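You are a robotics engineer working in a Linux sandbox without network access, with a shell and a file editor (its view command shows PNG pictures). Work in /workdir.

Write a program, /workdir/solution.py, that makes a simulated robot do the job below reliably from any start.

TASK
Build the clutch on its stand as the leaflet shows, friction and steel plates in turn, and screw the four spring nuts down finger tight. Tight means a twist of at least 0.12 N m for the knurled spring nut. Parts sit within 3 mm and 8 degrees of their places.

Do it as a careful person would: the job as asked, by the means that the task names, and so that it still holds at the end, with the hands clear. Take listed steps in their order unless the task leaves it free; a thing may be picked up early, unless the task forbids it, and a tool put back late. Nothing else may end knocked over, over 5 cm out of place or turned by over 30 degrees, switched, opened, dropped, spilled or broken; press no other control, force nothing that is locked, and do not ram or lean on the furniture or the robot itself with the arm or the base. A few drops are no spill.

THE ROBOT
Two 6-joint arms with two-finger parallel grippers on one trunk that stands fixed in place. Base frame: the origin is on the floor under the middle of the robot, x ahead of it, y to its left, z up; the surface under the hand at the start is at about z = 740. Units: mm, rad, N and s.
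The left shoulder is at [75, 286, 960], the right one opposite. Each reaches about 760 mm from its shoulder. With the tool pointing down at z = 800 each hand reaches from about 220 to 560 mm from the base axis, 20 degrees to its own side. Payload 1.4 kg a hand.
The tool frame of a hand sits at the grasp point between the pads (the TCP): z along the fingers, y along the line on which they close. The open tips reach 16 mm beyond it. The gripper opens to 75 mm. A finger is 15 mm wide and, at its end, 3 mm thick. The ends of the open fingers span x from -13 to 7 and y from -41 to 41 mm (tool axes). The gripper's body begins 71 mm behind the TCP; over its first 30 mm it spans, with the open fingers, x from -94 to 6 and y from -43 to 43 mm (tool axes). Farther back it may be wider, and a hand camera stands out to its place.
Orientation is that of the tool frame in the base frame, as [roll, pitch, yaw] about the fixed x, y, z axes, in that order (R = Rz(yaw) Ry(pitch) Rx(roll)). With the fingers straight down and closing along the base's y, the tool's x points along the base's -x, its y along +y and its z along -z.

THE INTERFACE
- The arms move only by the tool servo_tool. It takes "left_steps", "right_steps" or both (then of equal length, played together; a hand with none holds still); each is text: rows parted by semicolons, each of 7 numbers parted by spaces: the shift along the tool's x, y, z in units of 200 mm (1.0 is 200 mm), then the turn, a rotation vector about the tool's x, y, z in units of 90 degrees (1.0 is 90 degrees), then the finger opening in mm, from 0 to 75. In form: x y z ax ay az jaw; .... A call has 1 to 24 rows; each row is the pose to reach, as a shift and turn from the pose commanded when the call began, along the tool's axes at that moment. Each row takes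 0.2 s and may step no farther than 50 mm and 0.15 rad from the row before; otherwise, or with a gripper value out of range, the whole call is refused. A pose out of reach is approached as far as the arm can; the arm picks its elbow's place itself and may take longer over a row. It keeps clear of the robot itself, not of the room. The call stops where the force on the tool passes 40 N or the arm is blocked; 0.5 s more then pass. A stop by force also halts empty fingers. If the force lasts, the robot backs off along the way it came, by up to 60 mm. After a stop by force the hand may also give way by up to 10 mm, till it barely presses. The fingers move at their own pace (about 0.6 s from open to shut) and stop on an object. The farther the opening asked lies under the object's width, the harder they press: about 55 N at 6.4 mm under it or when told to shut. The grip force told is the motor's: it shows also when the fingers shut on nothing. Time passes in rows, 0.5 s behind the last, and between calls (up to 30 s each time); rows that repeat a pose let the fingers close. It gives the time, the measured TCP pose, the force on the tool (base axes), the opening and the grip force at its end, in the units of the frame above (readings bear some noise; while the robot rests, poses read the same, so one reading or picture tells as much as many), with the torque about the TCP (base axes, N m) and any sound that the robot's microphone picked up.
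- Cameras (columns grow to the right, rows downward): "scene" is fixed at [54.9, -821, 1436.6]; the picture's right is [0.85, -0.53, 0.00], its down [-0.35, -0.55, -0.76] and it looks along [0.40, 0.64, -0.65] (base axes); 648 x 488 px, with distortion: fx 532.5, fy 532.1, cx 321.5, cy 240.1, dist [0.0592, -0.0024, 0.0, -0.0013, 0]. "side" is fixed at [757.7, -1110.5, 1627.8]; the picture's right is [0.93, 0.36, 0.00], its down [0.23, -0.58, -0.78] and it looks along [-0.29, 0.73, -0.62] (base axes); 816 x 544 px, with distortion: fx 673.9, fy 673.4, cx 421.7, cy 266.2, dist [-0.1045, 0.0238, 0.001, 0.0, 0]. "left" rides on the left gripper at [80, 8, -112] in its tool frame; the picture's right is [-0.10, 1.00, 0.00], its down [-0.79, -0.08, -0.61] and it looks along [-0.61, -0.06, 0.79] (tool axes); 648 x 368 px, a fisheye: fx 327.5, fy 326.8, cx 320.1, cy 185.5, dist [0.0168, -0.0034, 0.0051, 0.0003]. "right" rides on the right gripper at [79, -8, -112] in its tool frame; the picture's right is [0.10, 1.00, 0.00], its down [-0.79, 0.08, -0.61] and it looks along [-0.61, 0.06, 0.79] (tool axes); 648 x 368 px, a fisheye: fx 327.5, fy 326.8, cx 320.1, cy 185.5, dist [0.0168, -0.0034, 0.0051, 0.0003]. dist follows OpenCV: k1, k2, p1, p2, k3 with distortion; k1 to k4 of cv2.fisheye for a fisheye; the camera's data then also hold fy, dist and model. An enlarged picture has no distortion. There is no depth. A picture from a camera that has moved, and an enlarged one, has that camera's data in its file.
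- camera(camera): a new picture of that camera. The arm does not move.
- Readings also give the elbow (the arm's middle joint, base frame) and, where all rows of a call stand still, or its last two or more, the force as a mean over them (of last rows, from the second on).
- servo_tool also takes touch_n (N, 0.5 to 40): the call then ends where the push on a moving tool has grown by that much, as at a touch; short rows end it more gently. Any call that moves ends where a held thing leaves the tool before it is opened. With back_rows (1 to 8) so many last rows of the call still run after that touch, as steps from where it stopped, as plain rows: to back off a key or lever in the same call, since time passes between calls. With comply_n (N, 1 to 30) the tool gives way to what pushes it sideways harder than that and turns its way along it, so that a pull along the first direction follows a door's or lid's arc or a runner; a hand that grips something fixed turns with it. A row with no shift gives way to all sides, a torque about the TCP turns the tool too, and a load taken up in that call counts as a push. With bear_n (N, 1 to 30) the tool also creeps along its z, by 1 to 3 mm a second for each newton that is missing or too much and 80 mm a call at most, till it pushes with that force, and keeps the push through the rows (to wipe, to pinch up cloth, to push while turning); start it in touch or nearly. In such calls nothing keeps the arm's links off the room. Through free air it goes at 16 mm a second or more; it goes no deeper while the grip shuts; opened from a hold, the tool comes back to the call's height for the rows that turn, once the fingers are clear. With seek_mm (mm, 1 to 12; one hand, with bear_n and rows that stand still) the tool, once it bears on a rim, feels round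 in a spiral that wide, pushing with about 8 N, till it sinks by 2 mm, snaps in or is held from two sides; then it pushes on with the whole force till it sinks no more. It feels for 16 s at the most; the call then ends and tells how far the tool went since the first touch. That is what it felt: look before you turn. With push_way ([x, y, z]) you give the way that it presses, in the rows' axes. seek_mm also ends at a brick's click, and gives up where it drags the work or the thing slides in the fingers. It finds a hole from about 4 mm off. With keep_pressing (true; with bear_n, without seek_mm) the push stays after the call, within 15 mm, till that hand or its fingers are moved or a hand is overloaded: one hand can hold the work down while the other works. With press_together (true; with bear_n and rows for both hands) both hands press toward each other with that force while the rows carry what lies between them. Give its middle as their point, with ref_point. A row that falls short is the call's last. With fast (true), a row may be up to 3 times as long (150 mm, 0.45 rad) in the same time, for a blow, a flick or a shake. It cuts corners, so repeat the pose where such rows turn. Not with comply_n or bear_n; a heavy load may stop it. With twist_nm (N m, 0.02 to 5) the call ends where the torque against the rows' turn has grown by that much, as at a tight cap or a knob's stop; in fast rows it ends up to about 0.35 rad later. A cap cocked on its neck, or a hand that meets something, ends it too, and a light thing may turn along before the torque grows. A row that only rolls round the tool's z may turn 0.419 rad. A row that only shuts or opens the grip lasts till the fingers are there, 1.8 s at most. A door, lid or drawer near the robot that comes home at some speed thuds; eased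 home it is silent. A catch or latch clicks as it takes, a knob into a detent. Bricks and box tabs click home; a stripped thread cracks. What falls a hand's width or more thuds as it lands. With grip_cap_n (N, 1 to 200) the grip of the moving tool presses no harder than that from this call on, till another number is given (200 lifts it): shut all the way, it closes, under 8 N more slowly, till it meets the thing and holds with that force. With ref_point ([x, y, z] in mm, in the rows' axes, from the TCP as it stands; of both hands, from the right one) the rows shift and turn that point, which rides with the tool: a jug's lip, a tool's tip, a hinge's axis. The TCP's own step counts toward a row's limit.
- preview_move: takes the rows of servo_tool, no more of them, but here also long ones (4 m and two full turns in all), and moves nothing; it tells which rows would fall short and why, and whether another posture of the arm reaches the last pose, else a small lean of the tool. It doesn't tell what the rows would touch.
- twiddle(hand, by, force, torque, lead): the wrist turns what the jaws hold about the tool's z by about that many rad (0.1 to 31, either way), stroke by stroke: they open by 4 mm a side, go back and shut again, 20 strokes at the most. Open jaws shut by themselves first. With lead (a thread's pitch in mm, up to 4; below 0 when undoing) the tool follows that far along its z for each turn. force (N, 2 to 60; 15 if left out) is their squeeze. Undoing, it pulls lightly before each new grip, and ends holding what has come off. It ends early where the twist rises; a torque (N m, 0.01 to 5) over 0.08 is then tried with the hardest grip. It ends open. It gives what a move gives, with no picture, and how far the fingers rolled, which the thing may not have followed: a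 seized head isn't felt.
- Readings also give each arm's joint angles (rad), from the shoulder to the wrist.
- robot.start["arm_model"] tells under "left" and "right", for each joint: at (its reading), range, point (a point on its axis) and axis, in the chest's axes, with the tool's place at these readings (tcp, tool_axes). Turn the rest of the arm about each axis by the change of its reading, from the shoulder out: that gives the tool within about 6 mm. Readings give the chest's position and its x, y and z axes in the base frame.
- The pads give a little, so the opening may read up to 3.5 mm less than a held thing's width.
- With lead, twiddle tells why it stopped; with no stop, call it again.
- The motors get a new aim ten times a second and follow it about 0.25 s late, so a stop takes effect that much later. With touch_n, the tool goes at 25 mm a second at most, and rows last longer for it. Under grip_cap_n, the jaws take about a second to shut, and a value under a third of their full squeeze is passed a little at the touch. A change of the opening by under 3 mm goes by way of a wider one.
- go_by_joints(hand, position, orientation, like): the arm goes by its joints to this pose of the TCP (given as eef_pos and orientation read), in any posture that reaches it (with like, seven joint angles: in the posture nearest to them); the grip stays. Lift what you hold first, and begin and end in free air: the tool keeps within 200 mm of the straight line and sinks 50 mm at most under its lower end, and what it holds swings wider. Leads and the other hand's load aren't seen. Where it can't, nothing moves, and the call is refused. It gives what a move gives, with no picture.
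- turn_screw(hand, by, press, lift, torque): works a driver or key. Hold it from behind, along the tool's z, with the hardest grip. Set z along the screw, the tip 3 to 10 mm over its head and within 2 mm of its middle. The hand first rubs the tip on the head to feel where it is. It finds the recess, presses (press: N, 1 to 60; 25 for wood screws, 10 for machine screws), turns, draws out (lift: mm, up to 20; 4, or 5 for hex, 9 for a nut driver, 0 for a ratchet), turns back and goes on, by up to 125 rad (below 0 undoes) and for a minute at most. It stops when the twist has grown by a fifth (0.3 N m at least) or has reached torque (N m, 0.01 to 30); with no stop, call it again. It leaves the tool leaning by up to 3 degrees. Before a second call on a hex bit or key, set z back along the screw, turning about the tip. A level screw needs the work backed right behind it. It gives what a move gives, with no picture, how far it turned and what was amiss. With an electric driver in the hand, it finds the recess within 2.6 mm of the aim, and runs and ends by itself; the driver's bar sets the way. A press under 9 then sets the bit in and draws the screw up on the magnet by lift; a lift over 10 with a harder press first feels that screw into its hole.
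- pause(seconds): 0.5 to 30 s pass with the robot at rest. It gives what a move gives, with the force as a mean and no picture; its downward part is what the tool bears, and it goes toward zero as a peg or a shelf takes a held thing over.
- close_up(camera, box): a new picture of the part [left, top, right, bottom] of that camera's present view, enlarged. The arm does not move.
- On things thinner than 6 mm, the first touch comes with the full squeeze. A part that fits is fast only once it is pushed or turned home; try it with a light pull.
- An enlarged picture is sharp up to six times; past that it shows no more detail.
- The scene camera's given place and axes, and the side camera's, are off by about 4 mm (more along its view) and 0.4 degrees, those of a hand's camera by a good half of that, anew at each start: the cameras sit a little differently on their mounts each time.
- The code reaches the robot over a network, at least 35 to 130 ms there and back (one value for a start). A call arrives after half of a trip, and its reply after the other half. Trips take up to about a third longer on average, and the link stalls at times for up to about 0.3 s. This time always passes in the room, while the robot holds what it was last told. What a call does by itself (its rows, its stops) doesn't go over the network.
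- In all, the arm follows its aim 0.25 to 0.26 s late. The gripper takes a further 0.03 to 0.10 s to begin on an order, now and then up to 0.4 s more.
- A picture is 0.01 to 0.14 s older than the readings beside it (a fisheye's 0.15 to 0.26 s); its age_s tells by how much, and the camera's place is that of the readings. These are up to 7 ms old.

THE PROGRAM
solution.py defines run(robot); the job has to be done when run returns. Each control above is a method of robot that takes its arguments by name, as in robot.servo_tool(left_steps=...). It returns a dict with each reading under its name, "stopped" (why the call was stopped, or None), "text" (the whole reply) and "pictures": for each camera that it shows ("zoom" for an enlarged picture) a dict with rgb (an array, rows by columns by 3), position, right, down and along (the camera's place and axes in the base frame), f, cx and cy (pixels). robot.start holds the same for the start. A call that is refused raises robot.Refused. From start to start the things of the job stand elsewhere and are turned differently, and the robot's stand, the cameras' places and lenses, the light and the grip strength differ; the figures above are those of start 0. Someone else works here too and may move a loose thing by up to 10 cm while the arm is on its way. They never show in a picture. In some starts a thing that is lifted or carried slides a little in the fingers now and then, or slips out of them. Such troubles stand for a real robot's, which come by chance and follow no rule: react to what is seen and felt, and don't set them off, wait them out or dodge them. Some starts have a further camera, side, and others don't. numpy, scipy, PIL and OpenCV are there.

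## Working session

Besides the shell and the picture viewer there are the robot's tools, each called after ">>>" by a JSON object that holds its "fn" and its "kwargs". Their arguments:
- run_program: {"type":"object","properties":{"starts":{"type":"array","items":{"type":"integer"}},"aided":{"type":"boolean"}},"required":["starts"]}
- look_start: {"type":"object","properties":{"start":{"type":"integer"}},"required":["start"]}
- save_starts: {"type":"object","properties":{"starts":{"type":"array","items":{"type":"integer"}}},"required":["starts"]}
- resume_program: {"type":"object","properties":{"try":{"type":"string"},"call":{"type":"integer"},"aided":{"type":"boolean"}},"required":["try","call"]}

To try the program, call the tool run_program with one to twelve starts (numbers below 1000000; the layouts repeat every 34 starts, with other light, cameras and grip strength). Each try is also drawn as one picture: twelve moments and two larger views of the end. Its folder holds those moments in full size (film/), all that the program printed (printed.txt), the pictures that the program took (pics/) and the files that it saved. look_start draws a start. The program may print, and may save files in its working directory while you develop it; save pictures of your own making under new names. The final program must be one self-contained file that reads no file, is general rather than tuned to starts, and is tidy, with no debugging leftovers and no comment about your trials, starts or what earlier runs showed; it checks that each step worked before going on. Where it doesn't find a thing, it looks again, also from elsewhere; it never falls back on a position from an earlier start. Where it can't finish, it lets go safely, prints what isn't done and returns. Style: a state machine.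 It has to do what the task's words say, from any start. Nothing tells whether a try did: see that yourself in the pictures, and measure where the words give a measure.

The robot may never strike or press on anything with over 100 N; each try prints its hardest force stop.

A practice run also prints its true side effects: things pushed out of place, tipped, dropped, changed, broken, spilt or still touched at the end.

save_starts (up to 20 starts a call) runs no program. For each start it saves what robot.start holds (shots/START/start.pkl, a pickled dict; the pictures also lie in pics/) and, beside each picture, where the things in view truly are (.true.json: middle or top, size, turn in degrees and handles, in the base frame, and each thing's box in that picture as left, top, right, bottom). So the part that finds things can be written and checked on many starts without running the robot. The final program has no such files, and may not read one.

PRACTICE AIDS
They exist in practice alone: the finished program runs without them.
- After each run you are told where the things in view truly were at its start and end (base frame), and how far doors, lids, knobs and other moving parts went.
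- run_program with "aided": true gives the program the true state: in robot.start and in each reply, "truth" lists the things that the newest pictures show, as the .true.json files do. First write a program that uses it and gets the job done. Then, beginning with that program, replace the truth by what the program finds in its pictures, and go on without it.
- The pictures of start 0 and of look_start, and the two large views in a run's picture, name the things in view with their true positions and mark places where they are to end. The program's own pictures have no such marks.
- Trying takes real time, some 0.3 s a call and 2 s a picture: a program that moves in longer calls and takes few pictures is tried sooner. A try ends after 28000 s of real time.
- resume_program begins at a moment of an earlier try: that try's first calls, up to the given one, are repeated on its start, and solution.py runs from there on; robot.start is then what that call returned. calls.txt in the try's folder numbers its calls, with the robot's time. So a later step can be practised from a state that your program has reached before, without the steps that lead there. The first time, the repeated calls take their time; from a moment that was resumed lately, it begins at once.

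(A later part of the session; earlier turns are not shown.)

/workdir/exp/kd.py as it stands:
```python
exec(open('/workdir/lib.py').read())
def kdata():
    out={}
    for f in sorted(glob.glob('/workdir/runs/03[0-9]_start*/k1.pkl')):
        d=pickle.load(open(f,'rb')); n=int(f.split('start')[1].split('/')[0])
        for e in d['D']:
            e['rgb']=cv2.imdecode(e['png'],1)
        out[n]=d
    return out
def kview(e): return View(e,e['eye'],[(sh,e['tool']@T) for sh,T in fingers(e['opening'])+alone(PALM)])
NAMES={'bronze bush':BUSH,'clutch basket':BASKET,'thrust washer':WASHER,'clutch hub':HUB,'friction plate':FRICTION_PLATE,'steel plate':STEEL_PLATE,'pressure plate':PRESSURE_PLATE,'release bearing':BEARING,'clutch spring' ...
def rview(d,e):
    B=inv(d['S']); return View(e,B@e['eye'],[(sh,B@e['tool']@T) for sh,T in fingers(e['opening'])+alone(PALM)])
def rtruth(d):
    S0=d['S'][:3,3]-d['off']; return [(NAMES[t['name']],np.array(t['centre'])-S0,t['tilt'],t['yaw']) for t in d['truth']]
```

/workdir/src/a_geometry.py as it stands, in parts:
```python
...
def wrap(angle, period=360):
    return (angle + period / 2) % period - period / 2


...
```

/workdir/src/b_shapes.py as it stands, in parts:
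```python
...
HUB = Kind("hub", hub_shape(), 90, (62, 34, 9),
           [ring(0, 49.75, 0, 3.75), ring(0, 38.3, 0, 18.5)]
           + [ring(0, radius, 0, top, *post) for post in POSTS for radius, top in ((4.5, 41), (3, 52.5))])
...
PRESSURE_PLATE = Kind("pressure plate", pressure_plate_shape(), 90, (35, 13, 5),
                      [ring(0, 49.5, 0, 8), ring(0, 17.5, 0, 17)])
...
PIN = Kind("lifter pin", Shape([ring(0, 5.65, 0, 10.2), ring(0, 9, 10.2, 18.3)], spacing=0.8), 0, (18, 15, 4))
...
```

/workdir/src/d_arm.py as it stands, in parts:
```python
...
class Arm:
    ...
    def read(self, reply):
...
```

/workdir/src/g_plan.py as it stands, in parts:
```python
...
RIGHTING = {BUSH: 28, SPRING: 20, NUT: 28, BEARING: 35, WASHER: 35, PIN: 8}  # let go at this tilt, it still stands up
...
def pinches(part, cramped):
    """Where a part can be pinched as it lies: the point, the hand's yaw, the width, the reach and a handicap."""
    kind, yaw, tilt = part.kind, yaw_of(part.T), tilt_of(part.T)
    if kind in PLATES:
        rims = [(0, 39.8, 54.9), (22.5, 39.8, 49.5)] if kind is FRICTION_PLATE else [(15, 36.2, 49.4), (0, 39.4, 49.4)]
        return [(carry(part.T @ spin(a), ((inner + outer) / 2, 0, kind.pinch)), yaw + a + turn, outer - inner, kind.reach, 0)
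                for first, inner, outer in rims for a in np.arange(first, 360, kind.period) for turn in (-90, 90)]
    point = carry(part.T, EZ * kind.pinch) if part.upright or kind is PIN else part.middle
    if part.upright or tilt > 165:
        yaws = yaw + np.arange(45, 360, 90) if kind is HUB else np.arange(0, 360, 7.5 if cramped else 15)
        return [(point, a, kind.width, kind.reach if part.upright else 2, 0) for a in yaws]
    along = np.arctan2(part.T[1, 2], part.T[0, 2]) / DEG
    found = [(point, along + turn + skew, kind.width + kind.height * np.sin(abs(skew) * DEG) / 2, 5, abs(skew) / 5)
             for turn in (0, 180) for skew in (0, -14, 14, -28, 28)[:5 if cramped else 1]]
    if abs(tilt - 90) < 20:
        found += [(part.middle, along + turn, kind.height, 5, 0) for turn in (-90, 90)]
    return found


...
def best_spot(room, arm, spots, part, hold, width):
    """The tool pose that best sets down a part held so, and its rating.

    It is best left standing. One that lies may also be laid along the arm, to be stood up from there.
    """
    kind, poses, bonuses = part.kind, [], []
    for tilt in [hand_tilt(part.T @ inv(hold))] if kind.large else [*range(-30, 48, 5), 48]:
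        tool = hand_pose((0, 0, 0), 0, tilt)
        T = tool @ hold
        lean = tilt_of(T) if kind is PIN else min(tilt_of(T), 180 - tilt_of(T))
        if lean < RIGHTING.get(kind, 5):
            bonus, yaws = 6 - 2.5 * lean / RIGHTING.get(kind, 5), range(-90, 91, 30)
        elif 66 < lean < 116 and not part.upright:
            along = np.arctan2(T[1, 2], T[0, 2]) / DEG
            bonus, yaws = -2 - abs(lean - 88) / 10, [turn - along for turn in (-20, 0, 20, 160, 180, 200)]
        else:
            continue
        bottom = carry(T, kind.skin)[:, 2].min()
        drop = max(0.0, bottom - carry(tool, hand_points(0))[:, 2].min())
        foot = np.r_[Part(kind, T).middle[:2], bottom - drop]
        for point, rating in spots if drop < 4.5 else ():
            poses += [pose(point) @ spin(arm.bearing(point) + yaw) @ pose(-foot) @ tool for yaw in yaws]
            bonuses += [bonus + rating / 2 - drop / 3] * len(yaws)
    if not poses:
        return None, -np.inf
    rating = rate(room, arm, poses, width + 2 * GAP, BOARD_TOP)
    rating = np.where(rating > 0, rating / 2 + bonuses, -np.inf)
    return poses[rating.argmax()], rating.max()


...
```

```bash
cd /workdir; python3 - <<'E'
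def sub(f,a,b):
    s=open(f).read(); assert a in s,(f,a); open(f,'w').write(s.replace(a,b))
sub('src/g_plan.py','''        yaws = yaw + np.arange(45, 360, 90) if kind is HUB else np.arange(0, 360, 7.5 if cramped else 15)
''','''        yaws = np.arange(0, 360, 7.5 if cramped else 15)
        if kind is HUB or kind is PRESSURE_PLATE and not cramped:
            yaws = yaw + np.arange(45 * (kind is HUB), 360, 90)
''')
sub('src/g_plan.py','''            bonus, yaws = -2 - abs(lean - 88) / 10, [turn - along for turn in (-20, 0, 20, 160, 180, 200)]
''','''            turns = np.array([160, 180, 200] + [-20, 0, 20] * (kind is not PIN) + [115, 245, 90, 270])
            bonus, yaws = -2 - abs(lean - 88) / 10 - abs(wrap(turns, 180)) / 15, turns - along
''')
sub('src/g_plan.py','''            bonus, yaws = 6 - 2.5 * lean / RIGHTING.get(kind, 5), range(-90, 91, 30)
''','''            bonus, yaws = np.full(7, 6 - 2.5 * lean / RIGHTING.get(kind, 5)), np.linspace(-90, 90, 7)
''')
sub('src/g_plan.py','''            bonuses += [bonus + rating / 2 - drop / 3] * len(yaws)
''','''            bonuses += list(bonus + rating / 2 - drop / 3)
''')
E
python3 exp/p1.py 2 31 > /tmp/pa.txt & python3 exp/p1.py 29 20; wait; cat /tmp/pa.txt; cat runs/02[3-5]*/printed.txt | cut -c1-150 | head -230
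```

```text
29 [550. -60.] right buR30/27 baR30/24 waR30/27 huR30/27 frL30/26 stR30/26 frL30/26 stR30/26 frL45/26 prR30/22 [release bearing r t35 15>-20 @-165,-270 res0 r19] beR30/26 spR15/28 spL30/27 spR30/27 [spring r t90 45>-30 @-165,-180 res15 r18] spR15/28 nuR15/28 nuR15/28 nuR15/28 nuR15/28 [lifter pin r t180 45>-25 @-165,-180 res110 r14] [lifter pin r t76 45>-30 @-135,-225 res1 r19] piR30/27 30s
20 [ 600. -260.] right [bush r t90 15>15 @-180,-45 res90 r16] [bush r t90 45>-30 @-105,-195 res15 r19] buR30/27 baR30/24 waR30/27 huR30/27 frR30/27 stR30/26 frR30/25 stR45/26 frR50/22 prR30/22 [release bearing r t27 30>48 @-165,-270 res9 r19] beR30/27 spR15/28 spR15/28 spR15/28 spR30/23 nuR15/28 nuR15/28 nuR15/28 nuR15/28 piR30/27 32s
2 [500. -60.] right {lifter pin [146. -18. -18.] r t76 38>15 @-75,-240 res77 r10} buR15/28 baR30/24 waR15/28 huR15/27 frL30/26 stR30/26 frR45/26 stR30/26 frL30/26 prR15/23 beR-0/26 spR15/28 spR15/28 spR30/27 spR30/24 nuR15/28 nuR15/28 nuR15/28 nuR15/28 [lifter pin r t77 45>-30 @-75,-150 res2 r19] piR15/28 21s
31 [ 500. -160.] right [bush r t90 45>15 @-165,45 res90 r15] [bush r t90 45>-25 @-105,-120 res20 r19] buR15/28 baR15/25 waR15/28 huR15/28 frR30/27 stR30/26 frR30/26 stR30/26 frR50/25 prR15/23 beR-0/24 spR15/28 spR15/28 spR15/28 spR30/24 nuR15/28 nuR15/28 nuR15/28 nuR15/28 piR15/28 31s
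4 friction plate right yaw 23 tilt 30 call 166
  see m=0.45 [-6.5  1.4  0.9  0.7 -0.   0.4]
  down [1.5 0.3 1.4] [2.6 1.1 2.9 3.1 1.1 2.7] shut [4.1 0.7 3.4] 2.2 0.0
  lift [-0.7 -1.2 -3.2] [2.6 1.3 0. ]
  hand m=0.09 [ 0.7 -2.4 -4.3 -0.7  0.4  0.4]
  place r=13.1 yaw -6 tilt 32 call 177
  hand m=0.13 [ 4.7 -1.   2.2 -0.3  0.7  0.4]
  site m=0.32 [ 1.  -2.7 -1.1 -0.3  0.2 -0.7]
  align m=0.27 [-1.   1.4  0.6 -0.  -0.1 -0.2]
Traceback (most recent call last):
  File "solution.py", line 1094, in run
    j.pick(*j.plan(j.step)); j.place(); save(j)
                             ~~~~~~~^^
  File "solution.py", line 1067, in place
    gap=arm.tool[2,3]-at(gate)[2,3]; print('    miss',m,'gap %.1f'%gap,s.true(k))
                                                                       ~~~~~~^^^
  File "solution.py", line 1045, in true
    def true(s,k): return [ (t['centre'],t['yaw'],t['tilt']) for t in s.robot.truth if NAMES[t['name']] is k and norm(np.array(t['centre'][:2])-s.room
                                                                                       ~~~~~^^^^^^^^^^^
KeyError: 'knurled spring nut'
4 friction plate right yaw 91 tilt 30 call 166
  see m=0.45 [-7.2  2.3  1.2  0.7 -0.1  0.5]
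  hover m=0.47 [-1.   0.8  1.4  0.6 -0.1  0.1]
  down [ 1.1 -1.2  0.1] [1.1] shut [ 0.8 -1.1 -1.5] 14.4 43.4
  lift [-2.1 -0.7 -6. ] [2.9 3.2 0. ]
  hand m=0.45 [ 0.5 -0.1 -1.9  0.8 -0.9 -0. ]
  place r=12.1 yaw 18 tilt 30 call 177
  hand m=0.47 [-0. -0.  0.  0.  0.  0.]
  site m=0.31 [-0.2  0.2 -0.3  0.   0.2 -0.2]
  align m=0.27 [-0.2  0.   0.2 -0.  -0.1 -0.1]
    miss [ 0.9  0.2 -0.   0.   0.   0.3] gap 4.6 [([499.0, -109.0, 810.0], -163.0, 1)]
  down h 42 [ 0.8  0.8 -0.6]
  after m=0.30 [-0.8 -0.8  0.6  0.1  0.4  0. ]
  built m=0.42 n=241 [   0.7    0.5   22.2    0.3   -0.4 -166.2] [([496.0, -110.0, 790.0], -165.0, 0)]
5 steel plate right yaw -89 tilt 30 call 189
  see m=0.47 [-0.5 -4.1 -1.2 -0.7 -0.3  0.6]
  hover m=0.46 [-0.4 -0.8  0.8 -0.8 -0.3 -0. ]
  down [0.1 0.3 0.1] [-1.8  3.1] shut [-1.4  0.7 -3.1] 12.4 54.5
  lift [-1.2  1.5 -5.4] [-0.7 -0.2 -0.6]
  hand m=0.38 [ 0.6 -0.6 -0.7 -0.9  0.3  0.9]
  place r=-2.5 yaw 31 tilt 29 call 201
  hand m=0.37 [-0.1 -0.  -0.1  0.  -0.1 -0.2]
  site m=0.27 [ 0.5 -0.9 -0.1 -0.2  0.1 -0.1]
  align m=0.25 [ 0.8 -0.5 -1.2 -0.1 -0.1 -0.4]
    miss [-0.7  1.4 -0.4  0.5  0.3  0.4] gap 6.3 [([497.0, -108.0, 812.0], 32.0, 1)]
  align m=0.26 [ 0.1 -0.1 -0.1 -0.1 -0.1 -0.3]
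    miss [-0.9  1.  -0.2  0.5 -0.2  0.3] gap 6.4 [([497.0, -108.0, 812.0], 31.0, 1)]
  align m=0.27 [-0.  -0.1 -0.1 -0.1 -0.1 -0.2]
    miss [-0.7  1.  -0.3  0.1  0.4  0.2] gap 6.5 [([497.0, -108.0, 812.0], 31.0, 1)]
  align m=0.27 [ 0.1 -0.   0.2 -0.   0.  -0. ]
    miss [-0.2  1.2  0.  -0.1  0.   0.1] gap 6.6 [([498.0, -108.0, 813.0], 31.0, 1)]
  align m=0.27 [-0.1 -0.2 -0.1 -0.  -0.  -0.1]
    miss [-0.   1.5 -0.1  0.2  0.1  0.2] gap 6.6 [([498.0, -108.0, 812.0], 31.0, 1)]
  align m=0.27 [ 0.2 -0.1 -0.  -0.1 -0.  -0.2]
    miss [ 0.5  2.2 -0.2  0.4 -0.1  0.5] gap 6.5 [([499.0, -107.0, 812.0], 31.0, 1)]
  down h 42.5 [-1.4  0.4  3.9]
  after m=0.22 [-0.6  2.1  0.1  0.2  0.1  0.4]
  built m=0.18 n=324 [-0.6 -0.  25.1  0.3  0.6 28.3] [([493.0, -107.0, 805.0], 31.0, 1)]
6 friction plate right yaw 91 tilt 30 call 223
  see m=0.45 [-10.6   2.4   4.9   1.2   0.4   0.6]
  hover m=0.49 [ 0.6 -0.   0.5  1.2  0.4 -0.2]
  down [0. 1. 0.] [-3.2 -1.7] shut [-0.4  0.1  1.5] 14.4 41.8
  lift [ 0.5 -1.8  5.9] [-2.3 -1.9 -0.5]
  hand m=0.48 [-0.7 -0.1 -0.7  1.3  0.5 -0.1]
  place r=12.6 yaw 16 tilt 29 call 235
  hand m=0.49 [ 0.1  0.  -0.   0.  -0.   0.1]
  site m=0.18 [ 0.1  0.   0.7 -0.  -0.2  0.2]
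  align m=0.22 [-0.4 -0.7 -0.4  0.  -0.1 -0.2]
    miss [ 1.4  0.6 -0.1  0.1  0.   0.4] gap 4.2 [([499.0, -109.0, 810.0], -164.0, 1)]
  align m=0.23 [-0.   0.6  0.3 -0.1  0.   0.1]
    miss [ 0.5 -0.  -0.1  0.2 -0.  -0.1] gap 4.2 [([498.0, -110.0, 810.0], -164.0, 1)]
  down h 42 [-0.2 -0.1  0.3]
  after m=0.21 [-0.4 -0.9  1.   0.6  0.6  0. ]
  built m=0.15 n=255 [   0.2    0.3   27.4   -0.1   -0.5 -166.6] [([496.0, -110.0, 790.0], -165.0, 0), ([498.0, -109.0, 807.0], -164.0, 1)]
7 steel plate right yaw -89 tilt 30 call 248
  see m=0.49 [-2.1 -6.7 -1.6 -0.8 -0.1  0.5]
  hover m=0.45 [-0.4  0.4 -0.  -0.8 -0.   0. ]
  down [-0.2  0.3  0.1] [2.4] shut [-1.1 -0.1 -2.4] 12.5 53.2
  lift [-1.7  0.4 -3.2] [ 1.  -0.8 -1. ]
  hand m=0.37 [ 0.8 -0.9  0.2 -1.   0.2  0.4]
  place r=-2.4 yaw 31 tilt 29 call 259
  hand m=0.37 [ 0.1 -0.  -0.1  0.  -0.1 -0.2]
  site m=0.20 [ 0.2 -0.3 -0.5 -0.1  0.  -0.2]
  align m=0.21 [-0.3 -0.9 -0.6 -0.  -0.  -0.1]
    miss [ 1.   2.   0.   0.1 -0.2  0.1] gap 7.2 [([499.0, -108.0, 814.0], 31.0, 1)]
  align m=0.22 [ 0.6  0.2 -0.8 -0.1 -0.1 -0.1]
    miss [ 0.2  1.3 -0.2  0.4 -0.   0.1] gap 7.8 [([499.0, -108.0, 814.0], 31.0, 1)]
  align m=0.22 [ 0.3 -0.1 -0.2 -0.1 -0.   0.1]
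    miss [ 0.4  1.3 -0.1  0.   0.2  0.2] gap 7.9 [([499.0, -108.0, 814.0], 31.0, 1)]
  align m=0.22 [-0.1  0.1 -0.2 -0.1 -0.1 -0.1]
    miss [ 0.6  1.8 -0.3  0.6 -0.   0.2] gap 7.8 [([499.0, -107.0, 813.0], 31.0, 2)]
  align m=0.22 [ 0.  -0.8 -0.3 -0.1 -0.  -0.3]
    miss [ 0.8  1.9 -0.2  0.5 -0.1  0.3] gap 7.6 [([499.0, -107.0, 813.0], 31.0, 1)]
  align m=0.21 [ 0.  -0.1  0.2 -0.2 -0.1 -0.3]
    miss [ 1.   2.1 -0.1  0.3 -0.1  0.4] gap 7.5 [([499.0, -107.0, 813.0], 30.0, 1)]
  down h 42.5 [-1.2  1.7  6.4]
  after m=0.17 [-1.2  3.3  0.2  0.5 -0.   0.8]
  built m=0.14 n=367 [ 0.8  0.3 30.  -0.5  0.5 29.5] [([491.0, -110.0, 805.0], 28.0, 1), ([455.0, -120.0, 810.0], 21.0, 7)]
8 friction plate left yaw 1 tilt 30 call 282
  see m=0.43 [-5.8  2.7 -2.6  0.4  0.1  0.4]
  hover m=0.43 [-0.7  0.6 -0.4  0.5  0.3  0.2]
  down [ 0.4 -0.1  0.1] [0.9] shut [-0.4 -0.1 -0.8] 14.3 37.7
  lift [-0.4  0.8  1.4] [-1.3 -0.4 -0.3]
  hand m=0.42 [-0.2 -0.2 -0.2  0.7  0.2 -0.2]
  place r=7.9 yaw -74 tilt 30 call 292
  hand m=0.50 [ 0.1 -0.1 -0.  -0.  -0.  -0.1]
  site m=0.18 [-0.9 -2.2  1.8  0.1 -0.2  0.5]
  align m=0.18 [-1.8 -0.1 -0.4 -0.1  0.   0.3]
    miss [ 2.2 -2.3  0.1 -0.3 -0.1 -0.5] gap 8.5 [([493.0, -112.0, 807.0], -167.0, 1)]
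  align m=0.17 [-0.3 -0.  -0.7  0.  -0.  -0.4]
    miss [ 1.6 -1.7  0.4 -0.2 -0.4  0.4] gap 8.2 [([493.0, -112.0, 808.0], -167.0, 0)]
  align m=0.16 [ 0.8  0.2  0.1  0.  -0.1  0.2]
    miss [ 0.9 -2.1  0.1 -0.4 -0.1 -0.1] gap 7.4 [([492.0, -112.0, 808.0], -167.0, 2)]
  align m=0.17 [ 0.7  0.7 -0.3  0.1  0.   0.2]
    miss [-0.2 -1.5 -0.1 -0.4  0.  -0.3] gap 7.1 [([492.0, -112.0, 808.0], -167.0, 2)]
  align m=0.18 [ 0.2 -0.9  0.7  0.1  0.  -0. ]
    miss [-0.5 -0.7  0.  -0.4 -0.1 -0.1] gap 6.6 [([492.0, -112.0, 808.0], -167.0, 2)]
  down h 42 [ 0.  -0.7  2.7]
  after m=0.21 [ 1.   0.4 -0.3 -0.5  0.7 -0.2]
  built m=0.18 n=430 [  -1.1    0.6   33.3   -0.2    0.1 -165. ] [([496.0, -111.0, 790.0], -164.0, 0), ([490.0, -114.0, 812.0], -171.0, 3), ([489.0, -
9 pressure plate right yaw -13 tilt 15 call 313
Traceback (most recent call last):
  File "solution.py", line 1106, in run
    j.pick(*j.plan(j.step)); j.place(); save(j)
    ~~~~~~^^^^^^^^^^^^^^^^^
  File "solution.py", line 1034, in pick
    V=s.vantage(tool,75 if k.large else 45,g.opening); s.go(V,g.opening); arm.settle(V,tries=1)
                                                                          ~~~~~~~~~~^^^^^^^^^^^
  File "solution.py", line 636, in settle
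    raise Trouble("something is in the hand's way")
<run_path>.Trouble: something is in the hand's way
5 steel plate right yaw -74 tilt 30 call 189
  rush [-7.1  0.5 -5.1] settle [-6.   0.7 -5.6]
  see m=0.48 [-2.  -6.  -1.5 -0.7 -0.   0.6]
  hover m=0.46 [-0.8 -0.7  0.2 -0.8 -0.  -0.2]
  hover m=0.45 [ 0.1  0.3  0.  -0.8  0.1  0. ]
  down [ 0.2 -0.   0.1] [2.2] shut [-0.9  0.4 -2.3] 11.7 50.7
  lift [-1.5  0.9 -1.8] [-0.1  0.3 -1. ]
  hand m=0.39 [-0.9 -0.1  0.1 -1.   0.2  0. ]
  place r=11.1 yaw -13 tilt 29 call 203
  hand m=0.35 [ 0.  -0.  -0.1 -0.   0.  -0. ]
  site m=0.25 [ 1.2  0.1 -0.3  0.5 -0.3  0.6]
  release 44.5 3.693029606127248
  align m=0.21 [ 0.4 -0.7 -0.6 -0.  -0.1  0.3]
    miss [-2.1 -1.5  0.1 -0.1  0.3 -0.3] gap 5.9 [([496.0, -111.0, 815.0], -28.0, 1)]
  align m=0.21 [-0.8  1.  -0.3 -0.  -0.1 -0.1]
    miss [ 1.4  0.1 -0.2  0.2 -0.2  0.1] gap 3.2 [([498.0, -110.0, 812.0], -28.0, 1)]
  align m=0.23 [ 0.   0.4 -0.1 -0.1  0.  -0.6]
    miss [-0.5  1.2 -0.1  0.2  0.   0.7] gap 3.4 [([497.0, -109.0, 812.0], -28.0, 1)]
  align m=0.23 [-0.6 -1.   0.1 -0.1  0.  -0.1]
    miss [ 0.1  1.2  0.  -0.   0.2  0.1] gap 3.6 [([497.0, -109.0, 812.0], -28.0, 1)]
  align m=0.23 [ 1.   0.1  0.4 -0.1  0.  -0.2]
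    miss [ 1.3  1.2 -0.3  0.4 -0.3  0.3] gap 3.0 [([498.0, -108.0, 811.0], -28.0, 1)]
  align m=0.23 [-0.2  0.4  0.  -0.1 -0.1  0. ]
    miss [ 0.  -0.9 -0.   0.  -0.1  0.1] gap 1.4 [([497.0, -111.0, 810.0], -29.0, 1)]
  down h 44.5 [-0.9  0.1 -0.4]
  after m=0.26 [-0.4 -0.3  1.2 -0.1  0.5 -1.2]
  built m=0.41 n=235 [  0.5  -0.5  25.   -0.   -0.4 -32.8] [([496.0, -111.0, 793.0], -32.0, 0)]
6 friction plate right yaw 91 tilt 45 call 225
  rush [ 1.3 -3.9 -2.4] settle [ 1.3 -1.4 -1.7]
  see m=0.48 [-10.5   2.    5.    1.1   0.3   0.6]
  hover m=0.47 [ 0.4 -0.3  0.   1.3  0.4 -0.2]
  down [-0.1  0.1  0.1] [-1.4  0.5] shut [-0.5 -0.3 -1. ] 14.5 47.1
  lift [-0.7 -0.2  0.5] [0.6 0.6 0. ]
  hand m=0.46 [-0.9 -0.5 -0.5  1.2  0.4  0. ]
  place r=12.9 yaw 16 tilt 44 call 237
  hand m=0.51 [ 0.1 -0.  -0.   0.  -0.   0. ]
  site m=0.28 [-0.4 -0.9 -0.4 -0.2 -0.  -0.7]
  release 42.5 5.106304491151024
  align m=0.25 [-0.1  1.3 -0.7  0.2 -0.3  0.7]
    miss [ 0.9 -1.1  0.  -0.1  0.2 -0.7] gap 3.6 [([498.0, -111.0, 811.0], -165.0, 0)]
  align m=0.26 [ 0.3 -1.2 -0.1  0.1 -0.1 -0. ]
    miss [ 0.4  1.7  0.1 -0.1  0.1 -0. ] gap 3.8 [([497.0, -108.0, 811.0], -164.0, 0)]
  align m=0.26 [-0.1  0.9  0.4  0.  -0.  -0.1]
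    miss [-1.7 -0.7  0.1 -0.1  0.1  0.3] gap 2.4 [([496.0, -110.0, 810.0], -164.0, 0)]
  align m=0.26 [ 0.6 -0.5  0.2  0.  -0.1  0. ]
    miss [ 0.7  1.  -0.1  0.1 -0.   0. ] gap 3.3 [([498.0, -109.0, 811.0], -165.0, 1)]
  align m=0.27 [ 0.1 -0.1 -0.1 -0.  -0.   0.1]
    miss [-1.1 -1.6  0.1 -0.1  0.1  0.1] gap 2.4 [([496.0, -111.0, 810.0], -164.0, 0)]
  align m=0.25 [-0.6  1.4  0.1 -0.  -0.1  0. ]
    miss [ 0.7 -1.1 -0.1  0.1  0.1 -0.3] gap 4.0 [([498.0, -111.0, 811.0], -165.0, 1)]
  down h 42.5 [ 1.4 -0.3 -0.4]
  after m=0.28 [-1.2 -1.5  0.7 -0.2  0.6  0.2]
  built m=0.39 n=191 [   1.1    0.6   26.5    0.3   -0.1 -165.5] [([496.0, -110.0, 790.0], -164.0, 0), ([496.0, -110.0, 795.0], -165.0, 0)]
7 steel plate right yaw -74 tilt 30 call 258
  rush [-0.2 -0.1  0.9] settle [-0.2  0.8 -2.7]
  see m=0.48 [-1.1 -5.8 -0.4 -0.7 -0.3  0.4]
  hover m=0.46 [-0.3  0.2 -0.3 -0.7 -0.3 -0. ]
  hover m=0.46 [-0.2  0.4  0.1 -0.7 -0.2 -0. ]
  down [ 1.  -1.2  0. ] [-2.5  2.9] shut [-0.6 -0.4 -2.7] 11.8 51.7
  lift [-2.9  0.9 -0.7] [-1.1  0.8 -0.4]
  hand m=0.39 [-0.8 -0.2 -0.4 -0.8 -0.1  0.1]
  place r=10.5 yaw -14 tilt 29 call 273
  hand m=0.36 [ 0.1 -0.1 -0.1 -0.1  0.  -0.1]
  site m=0.26 [ 2.2  0.5 -1.2  0.1 -0.  -0. ]
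  release 45.5 3.969114394787127
  align m=0.25 [-1.  -0.1 -0.6 -0.1  0.  -0.2]
    miss [ 1.1  1.  -0.   0.  -0.1  0.3] gap 3.9 [([496.0, -111.0, 793.0], -32.0, 0)]
  align m=0.25 [0.5 0.3 0.1 0.  0.  0.1]
    miss [ 0.2 -1.3 -0.   0.  -0.1  0. ] gap 2.0 [([496.0, -111.0, 793.0], -32.0, 0)]
  align m=0.24 [ 0.2 -1.   0.2  0.   0.  -0.2]
    miss [-1.  -0.1  0.2 -0.3  0.4  0.1] gap 3.7 [([496.0, -111.0, 793.0], -32.0, 0)]
  down h 45.5 [-1.1 -1.4 -1.3]
  after m=0.24 [-1.4  1.1  2.2 -0.1  0.2  0.2]
  built m=0.41 n=236 [  1.4  -1.5  28.6   0.2  -0.6 -29.8] [([496.0, -112.0, 797.0], -29.0, 0), ([496.0, -111.0, 792.0], -32.0, 0)]
  parked [ 196.5 -559.   999.2] [ 0.5 -0.6  0.2  0.7  0.   0.3] next was [202.6 558.  996.6] [-0.3 -0.7 -1.1  0.6  0.  -0.2]
   now [ 202.   558.5 1002.6]
8 friction plate left yaw 1 tilt 30 call 290
  rush [-0.1 -1.9 -3.9] settle [-0.3 -0.2 -1.3]
  see m=0.43 [-5.8  3.1 -2.9  0.3  0.1  0.5]
  hover m=0.42 [-0.8 -0.8 -0.   0.5  0.2  0. ]
  hover m=0.43 [-0.1 -0.9  0.1  0.5  0.3 -0.1]
  hover m=0.43 [0.2 0.5 0.  0.5 0.3 0.2]
  down [-0.5  0.2  0.1] [-0.3] shut [-0.6  0.2  0.4] 14.2 47.8
  lift [-2.6 -0.8  0.1] [-1.4  0.6 -1. ]
  hand m=0.42 [-0.3  0.1 -0.4  0.7  0.2 -0.1]
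  place r=13.2 yaw -74 tilt 30 call 306
  hand m=0.50 [ 0.  -0.1 -0.  -0.  -0.  -0.1]
  site m=0.28 [ 0.2 -2.3 -2.4 -0.1 -0.3 -0.7]
  release 40.5 7.323141328155417
  align m=0.24 [-0.8 -0.1  0.5  0.  -0.  -0.2]
    miss [ 0.9 -0.3  0.1 -0.1 -0.1  0.2] gap 2.8 [([496.0, -110.0, 795.0], -165.0, 0)]
```

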